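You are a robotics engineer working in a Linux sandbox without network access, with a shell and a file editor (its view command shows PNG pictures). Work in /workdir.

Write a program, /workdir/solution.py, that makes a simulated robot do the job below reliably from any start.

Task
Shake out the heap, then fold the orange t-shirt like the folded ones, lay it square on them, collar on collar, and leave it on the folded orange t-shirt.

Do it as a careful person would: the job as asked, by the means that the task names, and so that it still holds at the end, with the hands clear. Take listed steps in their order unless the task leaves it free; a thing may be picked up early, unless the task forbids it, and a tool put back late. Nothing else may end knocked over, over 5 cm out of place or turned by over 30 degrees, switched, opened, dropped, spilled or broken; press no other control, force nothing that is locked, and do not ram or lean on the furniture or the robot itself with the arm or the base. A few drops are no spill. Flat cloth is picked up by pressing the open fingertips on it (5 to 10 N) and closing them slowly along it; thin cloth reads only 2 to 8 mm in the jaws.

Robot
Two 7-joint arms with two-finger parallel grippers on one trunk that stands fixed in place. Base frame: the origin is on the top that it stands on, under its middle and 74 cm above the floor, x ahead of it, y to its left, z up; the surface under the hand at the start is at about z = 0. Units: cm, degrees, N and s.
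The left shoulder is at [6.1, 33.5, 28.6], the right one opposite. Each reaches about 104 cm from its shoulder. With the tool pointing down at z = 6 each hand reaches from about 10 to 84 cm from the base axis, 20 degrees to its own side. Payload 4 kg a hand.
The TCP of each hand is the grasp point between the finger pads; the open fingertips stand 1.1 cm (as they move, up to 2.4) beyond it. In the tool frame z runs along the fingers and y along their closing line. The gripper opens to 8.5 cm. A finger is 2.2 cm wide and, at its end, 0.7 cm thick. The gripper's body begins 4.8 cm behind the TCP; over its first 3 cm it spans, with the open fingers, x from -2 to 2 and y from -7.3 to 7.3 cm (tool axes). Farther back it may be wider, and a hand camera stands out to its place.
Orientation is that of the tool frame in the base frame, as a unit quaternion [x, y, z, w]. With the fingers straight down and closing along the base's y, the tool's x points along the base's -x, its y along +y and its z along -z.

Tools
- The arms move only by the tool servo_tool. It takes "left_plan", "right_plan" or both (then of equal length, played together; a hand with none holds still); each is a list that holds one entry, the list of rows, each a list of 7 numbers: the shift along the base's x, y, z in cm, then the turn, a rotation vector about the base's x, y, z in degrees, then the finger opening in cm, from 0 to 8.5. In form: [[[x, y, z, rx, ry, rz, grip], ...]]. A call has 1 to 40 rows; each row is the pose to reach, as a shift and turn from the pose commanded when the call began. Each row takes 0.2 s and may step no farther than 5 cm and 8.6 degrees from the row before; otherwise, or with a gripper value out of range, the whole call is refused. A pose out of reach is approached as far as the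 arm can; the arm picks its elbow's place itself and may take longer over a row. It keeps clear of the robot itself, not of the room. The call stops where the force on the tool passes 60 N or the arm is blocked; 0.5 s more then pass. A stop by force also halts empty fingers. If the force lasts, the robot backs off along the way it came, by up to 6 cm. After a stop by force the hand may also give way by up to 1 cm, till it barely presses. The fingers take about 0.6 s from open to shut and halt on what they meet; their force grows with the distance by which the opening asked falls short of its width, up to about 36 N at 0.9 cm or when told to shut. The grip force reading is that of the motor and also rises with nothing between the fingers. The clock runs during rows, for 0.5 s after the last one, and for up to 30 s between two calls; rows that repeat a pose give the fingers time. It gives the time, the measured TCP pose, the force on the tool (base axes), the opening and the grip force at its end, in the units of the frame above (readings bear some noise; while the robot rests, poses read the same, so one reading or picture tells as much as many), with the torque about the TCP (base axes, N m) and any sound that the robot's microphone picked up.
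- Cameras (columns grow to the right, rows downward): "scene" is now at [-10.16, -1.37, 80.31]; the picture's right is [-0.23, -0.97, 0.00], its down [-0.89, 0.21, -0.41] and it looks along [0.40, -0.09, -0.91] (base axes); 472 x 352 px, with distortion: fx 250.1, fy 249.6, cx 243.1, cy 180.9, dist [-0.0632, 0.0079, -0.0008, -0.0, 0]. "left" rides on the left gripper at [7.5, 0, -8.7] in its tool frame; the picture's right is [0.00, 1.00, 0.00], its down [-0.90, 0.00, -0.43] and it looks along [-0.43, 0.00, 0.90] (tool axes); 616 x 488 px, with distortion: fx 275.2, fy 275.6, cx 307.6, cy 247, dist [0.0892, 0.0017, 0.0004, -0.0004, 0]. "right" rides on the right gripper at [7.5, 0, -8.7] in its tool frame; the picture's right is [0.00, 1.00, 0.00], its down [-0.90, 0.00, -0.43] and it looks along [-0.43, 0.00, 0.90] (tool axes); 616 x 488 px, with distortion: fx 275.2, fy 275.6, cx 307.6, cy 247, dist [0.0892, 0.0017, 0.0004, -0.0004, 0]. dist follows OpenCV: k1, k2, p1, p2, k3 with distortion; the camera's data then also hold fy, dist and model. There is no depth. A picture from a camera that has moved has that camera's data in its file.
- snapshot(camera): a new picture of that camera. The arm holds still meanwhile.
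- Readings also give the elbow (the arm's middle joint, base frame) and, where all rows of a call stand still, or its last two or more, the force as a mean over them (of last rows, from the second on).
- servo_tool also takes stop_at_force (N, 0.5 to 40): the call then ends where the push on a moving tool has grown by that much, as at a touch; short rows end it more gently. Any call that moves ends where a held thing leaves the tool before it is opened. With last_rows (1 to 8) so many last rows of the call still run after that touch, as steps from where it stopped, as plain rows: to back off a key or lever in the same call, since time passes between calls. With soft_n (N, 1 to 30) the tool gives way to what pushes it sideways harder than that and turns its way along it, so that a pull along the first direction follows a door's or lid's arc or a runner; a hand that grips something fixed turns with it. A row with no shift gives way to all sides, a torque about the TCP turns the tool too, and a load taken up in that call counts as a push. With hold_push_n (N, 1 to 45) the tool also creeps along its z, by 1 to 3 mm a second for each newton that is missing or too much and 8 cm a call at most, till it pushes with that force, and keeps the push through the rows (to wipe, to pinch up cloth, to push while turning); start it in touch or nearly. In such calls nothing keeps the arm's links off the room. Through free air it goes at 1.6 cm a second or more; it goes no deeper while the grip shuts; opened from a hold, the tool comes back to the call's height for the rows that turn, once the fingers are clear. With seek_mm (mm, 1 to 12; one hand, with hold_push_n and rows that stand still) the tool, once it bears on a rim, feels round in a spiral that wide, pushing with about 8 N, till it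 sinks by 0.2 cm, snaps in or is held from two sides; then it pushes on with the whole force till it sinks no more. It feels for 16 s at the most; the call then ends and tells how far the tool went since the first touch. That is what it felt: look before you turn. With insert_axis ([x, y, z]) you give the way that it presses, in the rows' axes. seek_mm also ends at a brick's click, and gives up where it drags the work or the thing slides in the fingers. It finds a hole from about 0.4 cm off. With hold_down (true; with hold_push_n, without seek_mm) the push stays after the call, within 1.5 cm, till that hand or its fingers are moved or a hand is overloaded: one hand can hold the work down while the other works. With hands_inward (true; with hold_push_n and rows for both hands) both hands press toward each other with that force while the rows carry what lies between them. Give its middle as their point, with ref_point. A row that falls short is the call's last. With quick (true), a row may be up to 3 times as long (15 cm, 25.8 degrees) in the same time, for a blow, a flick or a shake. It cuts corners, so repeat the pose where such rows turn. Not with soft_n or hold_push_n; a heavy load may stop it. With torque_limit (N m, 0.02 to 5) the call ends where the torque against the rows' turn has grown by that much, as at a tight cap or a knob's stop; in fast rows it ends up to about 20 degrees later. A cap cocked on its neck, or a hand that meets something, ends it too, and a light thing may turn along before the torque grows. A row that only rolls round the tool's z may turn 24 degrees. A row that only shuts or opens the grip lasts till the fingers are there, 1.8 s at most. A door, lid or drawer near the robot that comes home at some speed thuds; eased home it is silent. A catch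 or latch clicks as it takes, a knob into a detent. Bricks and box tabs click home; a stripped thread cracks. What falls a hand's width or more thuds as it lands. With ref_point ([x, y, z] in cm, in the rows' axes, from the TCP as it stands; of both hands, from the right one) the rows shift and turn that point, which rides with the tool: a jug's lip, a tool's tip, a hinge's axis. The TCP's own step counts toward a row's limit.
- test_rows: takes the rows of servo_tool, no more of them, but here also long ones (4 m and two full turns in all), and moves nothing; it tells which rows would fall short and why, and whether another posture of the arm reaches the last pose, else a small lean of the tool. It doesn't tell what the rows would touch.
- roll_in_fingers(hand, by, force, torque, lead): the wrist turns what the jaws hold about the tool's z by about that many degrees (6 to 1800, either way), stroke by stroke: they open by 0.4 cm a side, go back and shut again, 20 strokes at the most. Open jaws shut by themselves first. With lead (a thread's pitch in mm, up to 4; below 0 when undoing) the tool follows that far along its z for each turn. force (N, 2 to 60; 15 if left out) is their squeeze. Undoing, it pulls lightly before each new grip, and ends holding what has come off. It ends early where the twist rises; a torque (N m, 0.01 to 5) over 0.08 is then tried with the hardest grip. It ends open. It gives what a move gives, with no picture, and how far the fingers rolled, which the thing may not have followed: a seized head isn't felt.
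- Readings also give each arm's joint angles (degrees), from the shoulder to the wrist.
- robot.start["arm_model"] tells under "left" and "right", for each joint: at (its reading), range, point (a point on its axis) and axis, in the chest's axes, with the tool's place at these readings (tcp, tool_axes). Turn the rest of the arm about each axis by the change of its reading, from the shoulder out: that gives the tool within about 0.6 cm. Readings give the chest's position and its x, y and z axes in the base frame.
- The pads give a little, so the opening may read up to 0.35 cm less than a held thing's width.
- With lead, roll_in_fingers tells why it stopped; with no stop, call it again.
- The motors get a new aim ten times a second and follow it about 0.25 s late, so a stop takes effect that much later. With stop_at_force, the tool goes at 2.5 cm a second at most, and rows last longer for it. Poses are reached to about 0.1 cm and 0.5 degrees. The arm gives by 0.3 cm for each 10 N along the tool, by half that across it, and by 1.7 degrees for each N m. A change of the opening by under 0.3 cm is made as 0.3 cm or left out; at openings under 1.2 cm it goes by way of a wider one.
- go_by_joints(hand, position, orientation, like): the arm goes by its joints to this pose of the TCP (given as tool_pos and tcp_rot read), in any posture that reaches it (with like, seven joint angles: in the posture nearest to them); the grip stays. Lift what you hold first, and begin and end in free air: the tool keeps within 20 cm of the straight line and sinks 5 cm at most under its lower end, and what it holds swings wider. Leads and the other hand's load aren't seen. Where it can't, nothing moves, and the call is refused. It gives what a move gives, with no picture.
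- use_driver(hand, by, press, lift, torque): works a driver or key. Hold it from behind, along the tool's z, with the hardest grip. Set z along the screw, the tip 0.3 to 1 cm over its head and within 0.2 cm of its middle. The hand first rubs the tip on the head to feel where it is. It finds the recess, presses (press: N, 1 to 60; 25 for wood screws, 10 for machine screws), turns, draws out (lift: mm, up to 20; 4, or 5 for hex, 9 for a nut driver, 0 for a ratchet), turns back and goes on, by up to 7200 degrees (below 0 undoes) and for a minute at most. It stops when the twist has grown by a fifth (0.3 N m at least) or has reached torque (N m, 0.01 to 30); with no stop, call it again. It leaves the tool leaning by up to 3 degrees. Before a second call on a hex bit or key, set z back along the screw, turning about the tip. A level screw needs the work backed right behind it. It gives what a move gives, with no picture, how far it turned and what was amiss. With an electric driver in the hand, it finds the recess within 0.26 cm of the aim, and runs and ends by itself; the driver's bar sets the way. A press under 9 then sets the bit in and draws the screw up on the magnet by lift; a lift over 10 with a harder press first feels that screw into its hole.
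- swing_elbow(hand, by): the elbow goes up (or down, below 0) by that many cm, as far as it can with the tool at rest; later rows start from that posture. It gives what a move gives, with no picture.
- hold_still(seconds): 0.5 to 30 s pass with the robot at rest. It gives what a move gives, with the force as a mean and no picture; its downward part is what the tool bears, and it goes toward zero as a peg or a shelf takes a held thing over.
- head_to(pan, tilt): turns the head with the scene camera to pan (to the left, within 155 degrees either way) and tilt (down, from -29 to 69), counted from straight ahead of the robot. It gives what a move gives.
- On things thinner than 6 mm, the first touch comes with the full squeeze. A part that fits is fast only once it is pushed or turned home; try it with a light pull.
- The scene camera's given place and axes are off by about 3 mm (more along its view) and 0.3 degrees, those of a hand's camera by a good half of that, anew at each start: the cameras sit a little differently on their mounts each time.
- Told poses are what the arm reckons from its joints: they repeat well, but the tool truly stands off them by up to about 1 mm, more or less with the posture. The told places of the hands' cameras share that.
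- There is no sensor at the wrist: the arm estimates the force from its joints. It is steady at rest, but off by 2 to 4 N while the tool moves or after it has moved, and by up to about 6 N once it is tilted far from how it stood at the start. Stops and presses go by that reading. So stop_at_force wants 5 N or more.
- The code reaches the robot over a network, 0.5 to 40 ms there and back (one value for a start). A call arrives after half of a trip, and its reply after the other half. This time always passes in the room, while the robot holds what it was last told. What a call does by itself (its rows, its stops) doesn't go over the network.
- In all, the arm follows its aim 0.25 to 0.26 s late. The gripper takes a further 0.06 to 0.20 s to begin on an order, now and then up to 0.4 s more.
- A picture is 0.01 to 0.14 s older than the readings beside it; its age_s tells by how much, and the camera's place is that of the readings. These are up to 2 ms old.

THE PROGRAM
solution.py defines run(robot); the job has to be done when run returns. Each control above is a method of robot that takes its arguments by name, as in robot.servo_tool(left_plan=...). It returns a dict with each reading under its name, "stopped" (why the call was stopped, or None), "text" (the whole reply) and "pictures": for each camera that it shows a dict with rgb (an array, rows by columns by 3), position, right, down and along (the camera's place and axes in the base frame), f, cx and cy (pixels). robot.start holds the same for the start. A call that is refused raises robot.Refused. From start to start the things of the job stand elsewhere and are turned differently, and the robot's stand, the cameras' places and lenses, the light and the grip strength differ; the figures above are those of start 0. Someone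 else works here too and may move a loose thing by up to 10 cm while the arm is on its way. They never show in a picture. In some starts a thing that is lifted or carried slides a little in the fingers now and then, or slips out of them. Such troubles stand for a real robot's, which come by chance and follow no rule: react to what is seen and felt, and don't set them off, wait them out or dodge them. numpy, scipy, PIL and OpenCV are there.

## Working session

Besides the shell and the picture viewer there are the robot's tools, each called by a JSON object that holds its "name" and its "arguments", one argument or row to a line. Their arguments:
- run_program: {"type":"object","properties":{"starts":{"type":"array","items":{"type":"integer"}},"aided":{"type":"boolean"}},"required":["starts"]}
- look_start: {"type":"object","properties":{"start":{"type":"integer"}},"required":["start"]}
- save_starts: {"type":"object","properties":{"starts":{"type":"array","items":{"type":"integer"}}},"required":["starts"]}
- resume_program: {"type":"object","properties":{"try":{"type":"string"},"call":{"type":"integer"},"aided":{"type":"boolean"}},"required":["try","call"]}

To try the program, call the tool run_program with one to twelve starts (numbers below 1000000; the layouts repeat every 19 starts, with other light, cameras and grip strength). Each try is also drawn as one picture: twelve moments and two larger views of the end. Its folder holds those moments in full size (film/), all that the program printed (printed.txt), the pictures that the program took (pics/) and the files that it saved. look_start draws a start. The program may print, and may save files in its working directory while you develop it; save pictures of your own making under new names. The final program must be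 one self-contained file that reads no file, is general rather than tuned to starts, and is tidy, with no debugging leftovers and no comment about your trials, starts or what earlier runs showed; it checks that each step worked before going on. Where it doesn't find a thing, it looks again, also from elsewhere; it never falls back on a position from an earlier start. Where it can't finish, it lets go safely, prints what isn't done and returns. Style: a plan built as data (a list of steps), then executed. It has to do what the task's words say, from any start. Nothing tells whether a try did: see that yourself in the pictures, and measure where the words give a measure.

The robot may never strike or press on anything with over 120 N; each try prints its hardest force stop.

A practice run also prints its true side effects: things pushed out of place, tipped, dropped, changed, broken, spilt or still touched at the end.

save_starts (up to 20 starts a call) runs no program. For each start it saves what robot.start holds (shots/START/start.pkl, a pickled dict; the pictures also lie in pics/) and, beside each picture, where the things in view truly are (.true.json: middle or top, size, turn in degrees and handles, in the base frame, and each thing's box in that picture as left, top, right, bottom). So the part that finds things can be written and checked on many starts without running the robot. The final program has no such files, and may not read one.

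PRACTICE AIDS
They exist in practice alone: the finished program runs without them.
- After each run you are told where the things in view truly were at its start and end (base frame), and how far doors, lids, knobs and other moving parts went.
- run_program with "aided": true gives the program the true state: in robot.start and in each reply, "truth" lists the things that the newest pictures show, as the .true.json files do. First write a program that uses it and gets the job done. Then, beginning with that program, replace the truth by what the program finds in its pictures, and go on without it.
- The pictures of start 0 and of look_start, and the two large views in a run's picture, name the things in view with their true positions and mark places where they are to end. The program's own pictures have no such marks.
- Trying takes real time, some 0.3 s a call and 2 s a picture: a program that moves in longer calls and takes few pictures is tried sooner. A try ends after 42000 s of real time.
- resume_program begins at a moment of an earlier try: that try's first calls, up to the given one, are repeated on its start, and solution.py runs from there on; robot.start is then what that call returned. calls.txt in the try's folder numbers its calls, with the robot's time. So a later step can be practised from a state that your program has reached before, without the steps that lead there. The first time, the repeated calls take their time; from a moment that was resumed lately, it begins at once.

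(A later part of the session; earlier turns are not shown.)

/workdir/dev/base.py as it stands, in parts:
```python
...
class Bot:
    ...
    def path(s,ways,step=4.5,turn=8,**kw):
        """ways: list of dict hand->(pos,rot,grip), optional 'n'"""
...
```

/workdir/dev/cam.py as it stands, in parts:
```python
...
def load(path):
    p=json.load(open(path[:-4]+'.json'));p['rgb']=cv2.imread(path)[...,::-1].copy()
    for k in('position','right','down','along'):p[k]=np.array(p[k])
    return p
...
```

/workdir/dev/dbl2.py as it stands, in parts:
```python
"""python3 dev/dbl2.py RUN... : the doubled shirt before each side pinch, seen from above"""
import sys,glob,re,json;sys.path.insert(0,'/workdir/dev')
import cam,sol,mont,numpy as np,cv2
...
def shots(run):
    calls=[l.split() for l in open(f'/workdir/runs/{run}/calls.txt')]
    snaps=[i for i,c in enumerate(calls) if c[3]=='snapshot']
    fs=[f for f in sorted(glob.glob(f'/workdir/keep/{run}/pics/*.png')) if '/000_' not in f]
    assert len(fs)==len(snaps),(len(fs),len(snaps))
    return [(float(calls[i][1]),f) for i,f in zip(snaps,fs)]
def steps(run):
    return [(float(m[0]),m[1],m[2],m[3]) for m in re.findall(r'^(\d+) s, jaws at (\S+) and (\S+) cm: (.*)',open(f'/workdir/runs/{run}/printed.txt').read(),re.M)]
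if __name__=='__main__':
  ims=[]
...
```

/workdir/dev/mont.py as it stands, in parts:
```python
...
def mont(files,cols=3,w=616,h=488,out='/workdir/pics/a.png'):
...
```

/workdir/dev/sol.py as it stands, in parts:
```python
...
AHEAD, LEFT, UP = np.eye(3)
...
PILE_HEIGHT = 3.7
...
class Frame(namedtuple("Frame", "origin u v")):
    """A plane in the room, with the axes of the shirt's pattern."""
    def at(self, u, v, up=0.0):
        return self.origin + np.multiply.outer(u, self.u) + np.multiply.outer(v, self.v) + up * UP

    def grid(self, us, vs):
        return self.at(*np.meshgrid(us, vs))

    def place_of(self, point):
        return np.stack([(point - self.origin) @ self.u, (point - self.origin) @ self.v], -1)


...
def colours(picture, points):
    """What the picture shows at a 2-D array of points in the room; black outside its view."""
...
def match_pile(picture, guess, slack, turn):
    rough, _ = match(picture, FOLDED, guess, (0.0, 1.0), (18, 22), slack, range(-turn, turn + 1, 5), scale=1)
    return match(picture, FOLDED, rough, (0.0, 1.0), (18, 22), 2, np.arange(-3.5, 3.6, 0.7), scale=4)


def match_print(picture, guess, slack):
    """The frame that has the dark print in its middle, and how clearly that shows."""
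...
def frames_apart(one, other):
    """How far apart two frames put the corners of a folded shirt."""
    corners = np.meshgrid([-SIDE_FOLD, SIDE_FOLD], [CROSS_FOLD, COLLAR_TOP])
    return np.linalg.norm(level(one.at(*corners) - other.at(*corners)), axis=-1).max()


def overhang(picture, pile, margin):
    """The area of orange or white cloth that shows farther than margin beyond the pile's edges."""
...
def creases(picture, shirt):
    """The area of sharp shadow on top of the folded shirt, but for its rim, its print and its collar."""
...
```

{"name": "run_program", "arguments": {
  "starts": [31,34,37,39,51,54]
}}

```text
start 31: the program ran to its end; ended at 441 s after 216 calls; force stops 0; side effects: none; picture: runs/027_start31/film.png
truly, at the start (base frame, cm): pile top [46.7, -33.1, 3.5], turned 89.0 degrees; orange work t-shirt middle [28.1, 30.0, 4.4], its own corners (two of the hem, then the upper outer ends) [[28.6, 39.4, 0.4], [29.9, 28.7, 0.2], [16.5, 39.7, 1.2], [35.0, 36.0, 0.1]], the middle of its top edge [23.5, 19.5, 0.4], 12% lying open; folded orange t-shirt middle [47.0, -33.2, 2.9], turned 90.0 degrees; folded orange t-shirt middle [46.5, -33.5, 0.9], turned 88.0 degrees
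truly, at the end (base frame, cm): pile top [46.7, -33.2, 3.5], turned 89.0 degrees; orange work t-shirt middle [48.8, -33.0, 5.1], its own corners (two of the hem, then the upper outer ends) [[34.0, -36.2, 4.1], [37.0, -30.9, 4.4], [43.9, -39.9, 4.9], [43.8, -27.5, 4.0]], the middle of its top edge [30.5, -32.9, 4.1], 28% lying open
0 s, jaws at 8.52 and 8.52 cm: free the hands
14 s, jaws at 8.52 and 8.52 cm: find the pile
17 s, jaws at 8.52 and 8.52 cm: take the shirt by its edge
26 s, jaws at 0.36 and 8.52 cm: take it by both sleeves
66 s, jaws at 0.31 and 0.41 cm: shake it out
70 s, jaws at 0.31 and 0.41 cm: lay it open
75 s, jaws at 0.31 and 0.41 cm: take it by its middle
94 s, jaws at 0.43 and 0.36 cm: lay it down doubled
102 s, jaws at 0.43 and 0.36 cm: take it along one side
131 s, jaws at 0.84 and 0.79 cm: fold it onto the pile
144 s, jaws at 4.03 and 4.01 cm: check it
149 s, jaws at 8.52 and 8.47 cm: could not check it: the shirt is creased
149 s, jaws at 8.52 and 8.47 cm: free the hands
153 s, jaws at 8.52 and 8.47 cm: find the pile
153 s, jaws at 8.52 and 8.47 cm: take the shirt by its edge
159 s, jaws at 0.43 and 8.47 cm: take it by both sleeves
361 s, jaws at 0.31 and 0.36 cm: shake it out
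365 s, jaws at 0.31 and 0.36 cm: lay it open
370 s, jaws at 0.31 and 0.36 cm: take it by its middle
388 s, jaws at 0.48 and 0.41 cm: lay it down doubled
396 s, jaws at 0.43 and 0.36 cm: take it along one side
421 s, jaws at 0.67 and 0.72 cm: fold it onto the pile
435 s, jaws at 4.03 and 4.01 cm: check it
the shirt lies folded on the pile

start 34: the program ran to its end; ended at 630 s after 322 calls; force stops 0; side effects: none; picture: runs/027_start34/film.png
truly, at the start (base frame, cm): pile top [48.0, -28.0, 3.5], turned 84.0 degrees; orange work t-shirt middle [37.5, 26.6, 4.4], its own corners (two of the hem, then the upper outer ends) [[37.4, 36.0, 0.4], [39.3, 25.4, 0.2], [25.2, 35.5, 1.2], [44.0, 33.0, 0.1]], the middle of its top edge [33.6, 15.8, 0.4], 12% lying open; folded orange t-shirt middle [48.3, -28.1, 2.9], turned 85.0 degrees; folded orange t-shirt middle [47.9, -27.8, 0.9], turned 82.0 degrees
truly, at the end (base frame, cm): pile top [48.0, -28.5, 3.5], turned 84.0 degrees; orange work t-shirt middle [49.2, -28.3, 5.2], its own corners (two of the hem, then the upper outer ends) [[34.1, -31.0, 4.1], [36.3, -24.4, 4.1], [44.6, -35.1, 5.0], [45.2, -22.0, 4.3]], the middle of its top edge [32.3, -26.9, 4.1], 26% lying open
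0 s, jaws at 8.51 and 8.51 cm: free the hands
14 s, jaws at 8.51 and 8.51 cm: find the pile
17 s, jaws at 8.51 and 8.51 cm: take the shirt by its edge
30 s, jaws at 0.87 and 8.51 cm: take it by both sleeves
64 s, jaws at 0.30 and 0.34 cm: shake it out
68 s, jaws at 0.30 and 0.34 cm: lay it open
74 s, jaws at 0.27 and 0.34 cm: take it by its middle
96 s, jaws at 0.76 and 0.34 cm: lay it down doubled
108 s, jaws at 0.30 and 0.34 cm: take it along one side
126 s, jaws at 8.51 and 8.51 cm: could not take it along one side: the shirt does not lie doubled
126 s, jaws at 8.51 and 8.51 cm: free the hands
131 s, jaws at 8.51 and 8.51 cm: find the pile
131 s, jaws at 8.51 and 8.51 cm: take the shirt by its edge
139 s, jaws at 0.42 and 8.51 cm: take it by both sleeves
248 s, jaws at 0.27 and 0.23 cm: could not take it by both sleeves: row 1 steps farther than a row can; nothing moved
248 s, jaws at 0.27 and 0.23 cm: free the hands
263 s, jaws at 0.27 and 8.51 cm: find the pile
263 s, jaws at 0.27 and 8.51 cm: take the shirt by its edge
263 s, jaws at 0.27 and 8.51 cm: take it by both sleeves
333 s, jaws at 0.27 and 0.30 cm: shake it out
336 s, jaws at 0.27 and 0.30 cm: lay it open
341 s, jaws at 0.27 and 0.30 cm: take it by its middle
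360 s, jaws at 0.34 and 0.34 cm: lay it down doubled
368 s, jaws at 0.34 and 0.34 cm: take it along one side
396 s, jaws at 0.68 and 0.68 cm: fold it onto the pile
410 s, jaws at 3.99 and 4.03 cm: check it
415 s, jaws at 8.47 and 8.51 cm: could not check it: the shirt is creased
415 s, jaws at 8.47 and 8.51 cm: free the hands
419 s, jaws at 8.47 and 8.51 cm: find the pile
419 s, jaws at 8.47 and 8.51 cm: take the shirt by its edge
425 s, jaws at 0.30 and 8.51 cm: take it by both sleeves
547 s, jaws at 0.23 and 0.27 cm: shake it out
552 s, jaws at 0.23 and 0.27 cm: lay it open
556 s, jaws at 0.23 and 0.27 cm: take it by its middle
574 s, jaws at 0.34 and 0.34 cm: lay it down doubled
582 s, jaws at 0.34 and 0.34 cm: take it along one side
611 s, jaws at 0.72 and 0.68 cm: fold it onto the pile
625 s, jaws at 3.99 and 4.03 cm: check it
the shirt lies folded on the pile

start 37: the program ran to its end; ended at 149 s after 64 calls; force stops 0; side effects: none; picture: runs/027_start37/film.png
truly, at the start (base frame, cm): pile top [40.8, -26.7, 3.5], turned 86.0 degrees; orange work t-shirt middle [34.8, 36.9, 4.4], its own corners (two of the hem, then the upper outer ends) [[32.6, 46.1, 0.4], [36.9, 36.2, 0.2], [20.9, 43.0, 1.2], [39.7, 44.6, 0.1]], the middle of its top edge [33.3, 25.5, 0.4], 12% lying open; folded orange t-shirt middle [41.2, -26.8, 2.9], turned 87.0 degrees; folded orange t-shirt middle [40.7, -26.8, 0.9], turned 85.0 degrees
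truly, at the end (base frame, cm): pile top [40.8, -26.7, 3.5], turned 86.0 degrees; orange work t-shirt middle [41.7, -26.7, 5.0], its own corners (two of the hem, then the upper outer ends) [[25.7, -30.6, 4.1], [28.0, -22.9, 4.2], [36.9, -33.6, 4.9], [37.7, -21.6, 4.0]], the middle of its top edge [24.1, -25.8, 4.2], 28% lying open
0 s, jaws at 8.51 and 8.51 cm: free the hands
14 s, jaws at 8.51 and 8.51 cm: find the pile
17 s, jaws at 8.51 and 8.51 cm: take the shirt by its edge
27 s, jaws at 0.33 and 8.51 cm: take it by both sleeves
60 s, jaws at 0.30 and 0.33 cm: shake it out
65 s, jaws at 0.30 and 0.33 cm: lay it open
70 s, jaws at 0.30 and 0.33 cm: take it by its middle
95 s, jaws at 0.59 and 0.33 cm: lay it down doubled
103 s, jaws at 0.30 and 0.33 cm: take it along one side
130 s, jaws at 0.67 and 0.70 cm: fold it onto the pile
144 s, jaws at 3.96 and 3.96 cm: check it
the shirt lies folded on the pile

start 39: the program ran to its end; ended at 172 s after 66 calls; force stops 0; side effects: none; picture: runs/027_start39/film.png
truly, at the start (base frame, cm): pile top [46.5, 14.9, 3.5], turned 80.0 degrees; orange work t-shirt middle [36.5, 82.2, 4.4], its own corners (two of the hem, then the upper outer ends) [[37.0, 91.6, 0.4], [38.2, 80.9, 0.2], [24.9, 92.0, 1.2], [43.4, 88.1, 0.1]], the middle of its top edge [31.7, 71.7, 0.4], 12% lying open; folded orange t-shirt middle [46.8, 14.7, 2.9], turned 81.0 degrees; folded orange t-shirt middle [46.4, 14.5, 0.9], turned 78.0 degrees
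truly, at the end (base frame, cm): pile top [46.5, 15.0, 3.5], turned 80.0 degrees; orange work t-shirt middle [48.3, 14.9, 5.2], its own corners (two of the hem, then the upper outer ends) [[33.9, 17.5, 4.1], [34.8, 24.7, 4.1], [41.8, 12.5, 5.5], [46.7, 21.1, 4.0]], the middle of its top edge [30.4, 16.0, 4.2], 27% lying open; folded orange t-shirt middle [46.8, 14.8, 2.9], turned 81.0 degrees
0 s, jaws at 8.52 and 8.52 cm: free the hands
15 s, jaws at 8.52 and 8.52 cm: find the pile
19 s, jaws at 8.52 and 8.52 cm: take the shirt by its edge
34 s, jaws at 0.56 and 8.52 cm: take it by both sleeves
81 s, jaws at 0.36 and 0.44 cm: shake it out
85 s, jaws at 0.36 and 0.44 cm: lay it open
91 s, jaws at 0.36 and 0.40 cm: take it by its middle
110 s, jaws at 0.64 and 0.48 cm: lay it down doubled
119 s, jaws at 0.36 and 0.33 cm: take it along one side
151 s, jaws at 0.75 and 0.81 cm: fold it onto the pile
165 s, jaws at 4.04 and 4.00 cm: check it
the shirt lies folded on the pile

start 51: the program ran to its end; ended at 803 s after 411 calls; force stops 0; side effects: none; picture: runs/027_start51/film.png
truly, at the start (base frame, cm): pile top [43.8, -2.8, 3.5], turned 83.0 degrees; orange work t-shirt middle [27.7, 61.7, 4.4], its own corners (two of the hem, then the upper outer ends) [[29.3, 71.0, 0.4], [29.3, 60.2, 0.2], [17.3, 72.8, 1.2], [35.2, 66.8, 0.1]], the middle of its top edge [21.8, 51.9, 0.4], 12% lying open; folded orange t-shirt middle [44.1, -2.9, 2.9], turned 84.0 degrees; folded orange t-shirt middle [43.7, -2.8, 0.9], turned 81.0 degrees
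truly, at the end (base frame, cm): pile top [43.8, -2.8, 3.5], turned 83.0 degrees; orange work t-shirt middle [45.3, -3.5, 5.0], its own corners (two of the hem, then the upper outer ends) [[31.2, -4.8, 4.1], [34.0, 8.6, 6.3], [40.0, -9.7, 4.9], [40.9, 2.7, 4.2]], the middle of its top edge [27.8, -0.4, 4.1], 27% lying open
0 s, jaws at 8.51 and 8.51 cm: free the hands
15 s, jaws at 8.51 and 8.51 cm: find the pile
19 s, jaws at 8.51 and 8.51 cm: take the shirt by its edge
29 s, jaws at 0.36 and 8.51 cm: take it by both sleeves
65 s, jaws at 0.36 and 0.32 cm: shake it out
69 s, jaws at 0.36 and 0.32 cm: lay it open
75 s, jaws at 0.36 and 0.29 cm: take it by its middle
90 s, jaws at 0.40 and 0.44 cm: lay it down doubled
99 s, jaws at 0.36 and 0.40 cm: take it along one side
128 s, jaws at 0.80 and 0.80 cm: fold it onto the pile
142 s, jaws at 4.01 and 3.95 cm: check it
148 s, jaws at 8.51 and 8.51 cm: could not check it: the shirt is creased
148 s, jaws at 8.51 and 8.51 cm: free the hands
153 s, jaws at 8.51 and 8.51 cm: find the pile
153 s, jaws at 8.51 and 8.51 cm: take the shirt by its edge
158 s, jaws at 0.47 and 8.51 cm: take it by both sleeves
362 s, jaws at 0.15 and 8.51 cm: could not take it by both sleeves: the sleeves were not found
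362 s, jaws at 0.15 and 8.51 cm: free the hands
376 s, jaws at 0.15 and 8.51 cm: find the pile
376 s, jaws at 0.15 and 8.51 cm: take the shirt by its edge
376 s, jaws at 0.15 and 8.51 cm: take it by both sleeves
564 s, jaws at 8.51 and 0.29 cm: could not take it by both sleeves: the sleeves were not found
564 s, jaws at 8.51 and 0.29 cm: free the hands
573 s, jaws at 8.51 and 0.29 cm: find the pile
573 s, jaws at 8.51 and 0.29 cm: take the shirt by its edge
573 s, jaws at 8.51 and 0.29 cm: take it by both sleeves
715 s, jaws at 0.32 and 0.32 cm: shake it out
719 s, jaws at 0.32 and 0.32 cm: lay it open
725 s, jaws at 0.29 and 0.32 cm: take it by its middle
741 s, jaws at 0.36 and 0.36 cm: lay it down doubled
750 s, jaws at 0.36 and 0.36 cm: take it along one side
776 s, jaws at 0.87 and 0.65 cm: fold it onto the pile
791 s, jaws at 4.05 and 3.95 cm: check it
797 s, jaws at 8.51 and 8.51 cm: could not check it: the shirt is creased
not done: check it

start 54: the program ran to its end; ended at 155 s after 64 calls; force stops 0; side effects: none; picture: runs/027_start54/film.png
truly, at the start (base frame, cm): pile top [28.8, 1.1, 3.5], turned 99.0 degrees; orange work t-shirt middle [13.6, 60.9, 4.4], its own corners (two of the hem, then the upper outer ends) [[16.1, 70.0, 0.4], [15.0, 59.2, 0.2], [4.4, 72.9, 1.2], [21.6, 65.2, 0.1]], the middle of its top edge [6.7, 51.6, 0.4], 12% lying open; folded orange t-shirt middle [29.1, 1.0, 2.9], turned 100.0 degrees; folded orange t-shirt middle [28.9, -0.2, 0.9], turned 98.0 degrees
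truly, at the end (base frame, cm): pile top [28.8, 1.1, 3.5], turned 99.0 degrees; orange work t-shirt middle [30.3, 1.6, 5.1], its own corners (two of the hem, then the upper outer ends) [[15.2, -3.1, 4.1], [15.6, 4.7, 4.8], [27.8, -5.3, 4.9], [24.5, 6.5, 4.0]], the middle of its top edge [13.2, -1.4, 4.6], 27% lying open
0 s, jaws at 8.50 and 8.50 cm: free the hands
15 s, jaws at 8.50 and 8.50 cm: find the pile
18 s, jaws at 8.50 and 8.50 cm: take the shirt by its edge
28 s, jaws at 0.39 and 8.50 cm: take it by both sleeves
65 s, jaws at 0.39 and 0.27 cm: shake it out
69 s, jaws at 0.39 and 0.27 cm: lay it open
75 s, jaws at 0.35 and 0.27 cm: take it by its middle
95 s, jaws at 0.39 and 0.74 cm: lay it down doubled
104 s, jaws at 0.35 and 0.39 cm: take it along one side
134 s, jaws at 0.90 and 0.74 cm: fold it onto the pile
148 s, jaws at 4.02 and 4.06 cm: check it
the shirt lies folded on the pile
```

```bash
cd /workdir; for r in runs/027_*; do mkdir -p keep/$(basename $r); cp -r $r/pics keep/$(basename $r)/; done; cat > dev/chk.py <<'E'
"""python3 dev/chk.py RUN... : every final check of these kept runs, from above"""
import sys,glob,json;sys.path.insert(0,'/workdir/dev')
from dbl2 import *
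def pile_of(run):
    sh=shots(run)
    pile,_=match_pile(cam.load(sh[0][1]),Frame(np.array([42,0,PILE_HEIGHT]),LEFT,-AHEAD),55,30)
    return match_pile(cam.load(sh[1][1]),pile,13,15)[0]
def checks(run):
    sh=shots(run)
    return [(t,[f for tt,f in sh if tt>t and 'right' in f][0]) for t,a,b,name in steps(run) if name=='check it']
if __name__=='__main__':
  ims=[]
  for run in sys.argv[1:]:
    pile=pile_of(run)
    for t,f in checks(run):
        p=cam.load(f);pr,cl=match_print(p,pile._replace(origin=pile.origin+UP),6)
        txt=f'{run[:3]}/{run[9:]} {t:.0f}s cr {creases(p,pr):.1f} ov {overhang(p,pile,1.5):.1f} ap {frames_apart(pile,pr):.1f}'
        print(txt,pile.place_of(pr.origin).round(1))
        fr=pile._replace(origin=pile.at(0.,.6,1.3))
        im=colours(p,fr.grid(np.arange(17.5,-17.5,-.1),np.arange(-22,22,.1))).astype(np.uint8)[...,::-1].copy()
        cv2.rectangle(im,(175-143,220-186),(175+143,220+186),(255,0,0),1);cv2.putText(im,txt,(3,14),0,.5,(255,0,0),1);ims.append(im)
  mont.mont(ims,min(5,len(ims)),350,440)
E
python3 dev/chk.py 027_start31 027_start34 027_start37 027_start39 027_start51 027_start54
```

```text
027/31 144s cr 3.1 ov 0.0 ap 0.8 [0.  0.5]
027/31 435s cr 0.0 ov 0.0 ap 0.7 [0.2 0.3]
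027/34 410s cr 2.2 ov 0.0 ap 0.6 [0.  0.2]
027/34 625s cr 1.0 ov 0.0 ap 1.5 [0.3 0.7]
027/37 144s cr 0.0 ov 0.0 ap 0.5 [-0.   0.5]
027/39 165s cr 0.0 ov 0.0 ap 1.6 [-0.7 -0.3]
027/51 142s cr 5.2 ov 0.0 ap 0.5 [-0.5 -0. ]
027/51 791s cr 2.9 ov 0.0 ap 0.3 [ 0.3 -0. ]
027/54 148s cr 0.0 ov 0.0 ap 0.5 [ 0.  -0.5]
```

View /workdir/pics/a.png

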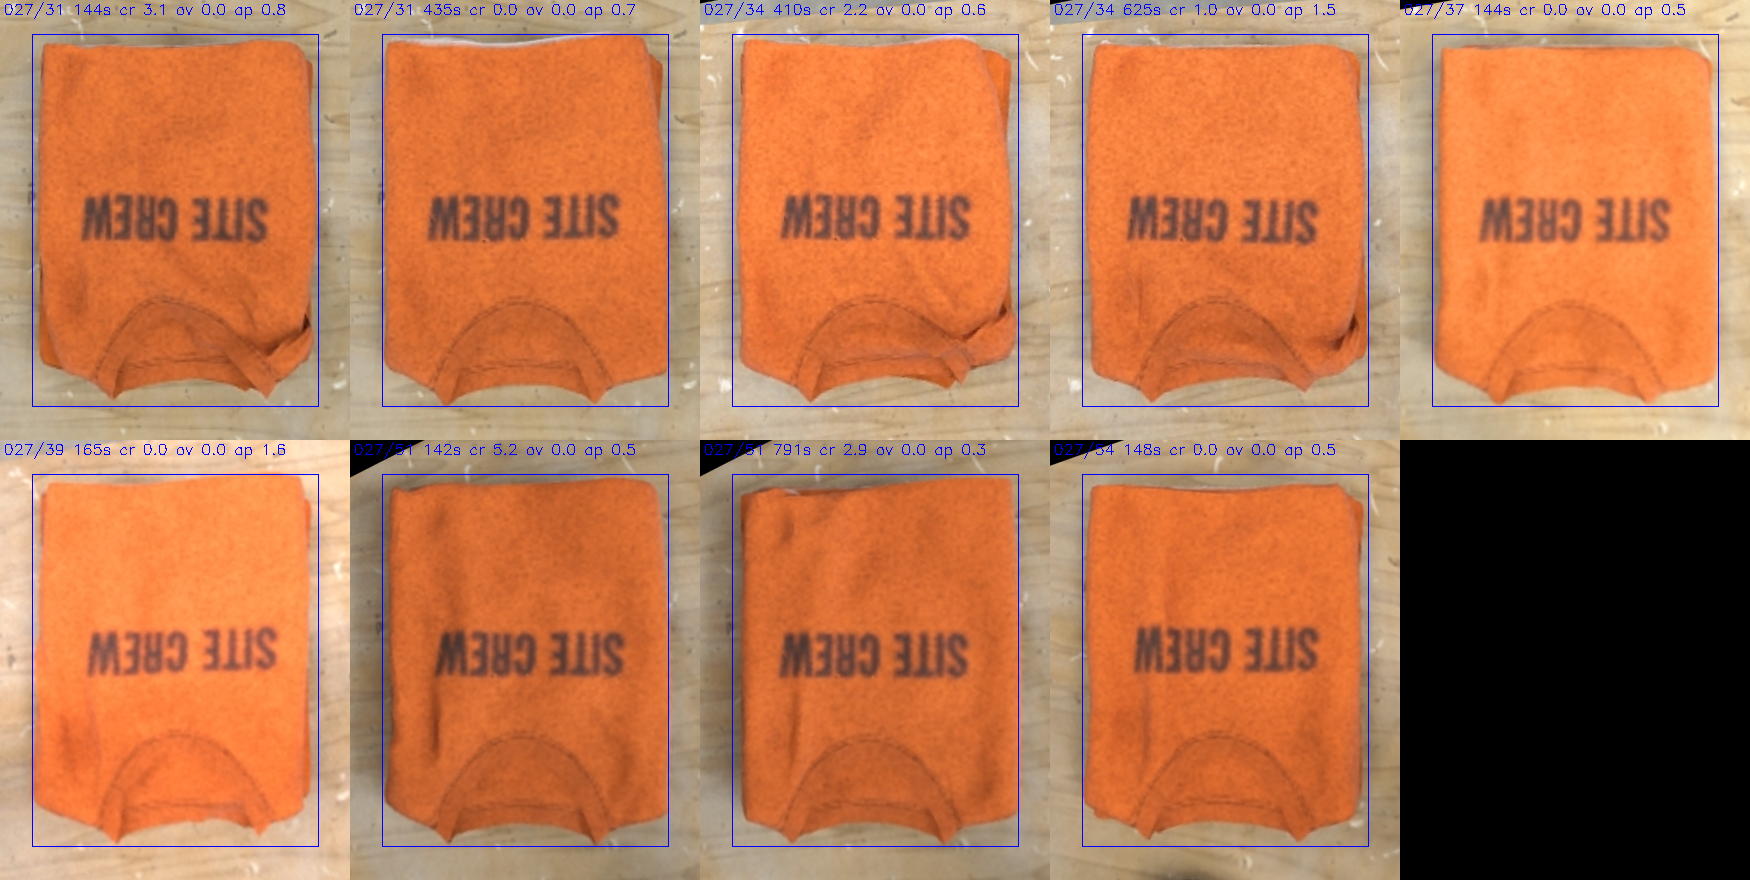

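```bash
cd /workdir; grep -n "SIDE_FOLD, [0-9.]*\]), OTHER\|self.hold = {near" dev/old/sol_0*.py runs/016_start30/solution.py runs/013_start35/solution.py runs/017_start25/solution.py| cut -c1-190; grep -n "line(9.4\|line(-17" runs/016_start30/solution.py runs/017_start25/solution.py runs/018_start49/solution.py | cut -c1-200; cat > dev/holds.py <<'E'
"""python3 dev/holds.py RUN T0 T1 : the scene picture of each two-hand hold and each hang"""
import sys;sys.path.insert(0,'/workdir/dev')
from dbl2 import *
run,t0,t1=sys.argv[1],float(sys.argv[2]),float(sys.argv[3])
sh=[s for s in shots(run) if t0<s[0]<t1];ims=[]
for i,(t,f) in enumerate(sh):
    if 'scene' not in f:continue
    hang=i and t-sh[i-1][0]<.3
    if hang:continue
    if i+1<len(sh) and 'scene' in sh[i+1][1] and sh[i+1][0]-t<2:continue
    im=cv2.imread(f)[:250,20:452].copy();cv2.putText(im,f'{t:.0f}',(3,240),0,.7,(0,255,0),2);ims.append(im)
mont.mont(ims,6,310,180)
E
python3 dev/holds.py 027_start51 150 720
```

```text
dev/old/sol_011.py:779:        self.hold = {near: np.array([SIDE_FOLD, 9.5]), OTHER[near]: np.array([SIDE_FOLD, CROSS_FOLD + 4])}
dev/old/sol_013.py:870:        self.hold = {near: np.array([SIDE_FOLD, 9.5]), OTHER[near]: np.array([SIDE_FOLD, -13.0])}
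dev/old/sol_014.py:870:        self.hold = {near: np.array([SIDE_FOLD, 9.5]), OTHER[near]: np.array([SIDE_FOLD, -13.0])}
dev/old/sol_016.py:871:        self.hold = {near: np.array([SIDE_FOLD, 9.5]), OTHER[near]: np.array([SIDE_FOLD, -13.0])}
dev/old/sol_017.py:905:        self.hold = {near: np.array([SIDE_FOLD, 9.5]), OTHER[near]: np.array([SIDE_FOLD, -13.0])}
dev/old/sol_021.py:923:        self.hold = {near: np.array([SIDE_FOLD, 7.0]), OTHER[near]: np.array([SIDE_FOLD, -13.8])}
dev/old/sol_022.py:923:        self.hold = {near: np.array([SIDE_FOLD, 7.0]), OTHER[near]: np.array([SIDE_FOLD, -13.8])}
dev/old/sol_023.py:933:        self.hold = {near: np.array([SIDE_FOLD, 7.0]), OTHER[near]: np.array([SIDE_FOLD, -13.8])}
dev/old/sol_027.py:950:        self.hold = {near: np.array([SIDE_FOLD, 7.0]), OTHER[near]: np.array([SIDE_FOLD, -13.8])}
runs/016_start30/solution.py:871:        self.hold = {near: np.array([SIDE_FOLD, 9.5]), OTHER[near]: np.array([SIDE_FOLD, -13.0])}
runs/013_start35/solution.py:870:        self.hold = {near: np.array([SIDE_FOLD, 9.5]), OTHER[near]: np.array([SIDE_FOLD, -13.0])}
runs/017_start25/solution.py:905:        self.hold = {near: np.array([SIDE_FOLD, 9.5]), OTHER[near]: np.array([SIDE_FOLD, -13.0])}
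runs/016_start30/solution.py:899:        arms.move({h: Pose(arms.pose[h].point + UP * 6) for h in HANDS}, clear, line(9.4, 53, 0.7))
runs/016_start30/solution.py:902:        arms.move(line(-17.6, 26, 0.6), line(12.2, 1.5, 0.2, 1))
runs/017_start25/solution.py:942:        arms.move({h: Pose(arms.pose[h].point + UP * 6) for h in HANDS}, clear, line(9.4, 53))
runs/017_start25/solution.py:945:        arms.move(line(-17.6, 26), line(12.2, 1.5, [0.2], 1))
runs/018_start49/solution.py:947:        arms.move(line(9.4, 1.3, 53))  #D
runs/018_start49/solution.py:950:        arms.move(line(-17.6, 1.3, 26), line(12.2, 0.4, 1.5, [0.2], 1))
```

View /workdir/pics/a.png

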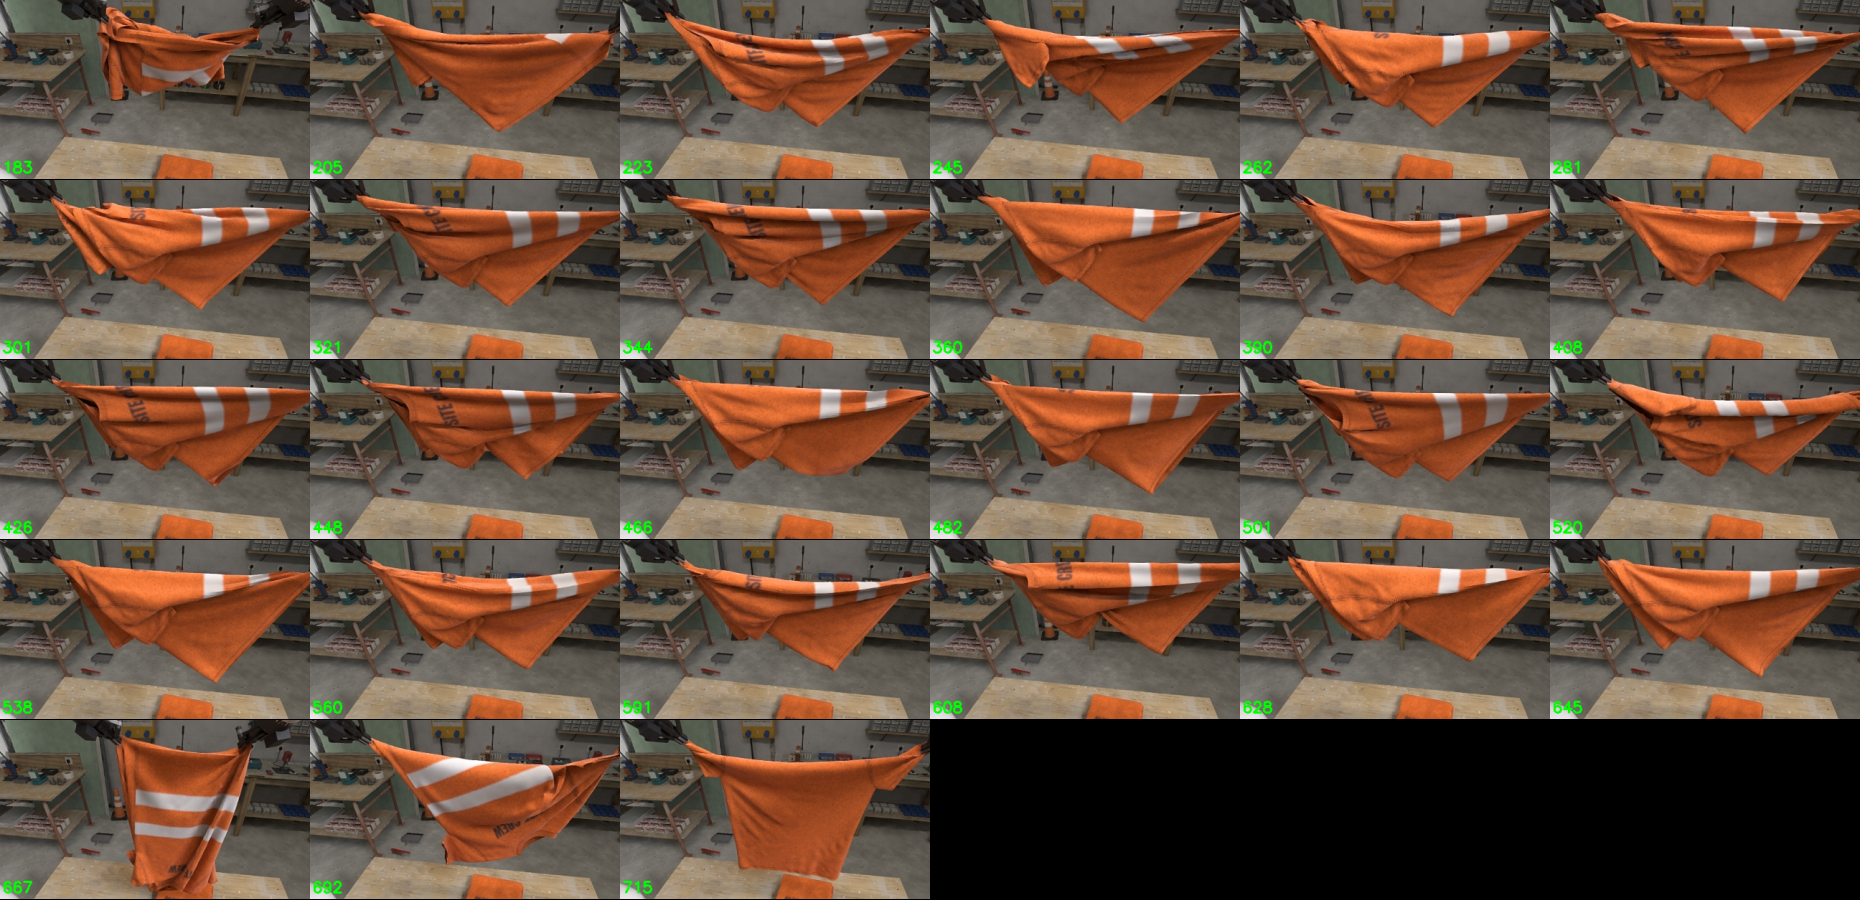

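```bash
cd /workdir; ls; ls runs | tail -20; wc -l dev/sol.py
```

```text
__pycache__
dev
keep
pics
runs
shots
solution.py
start0
019_start25
020_start25
021_start26
021_start27
022_start27
022_start28
023_start21
023_start22
024_start24
024_start29
024_start33
024_start45
025_start33
026_start33
027_start31
027_start34
027_start37
027_start39
027_start51
027_start54
1059 dev/sol.py
```

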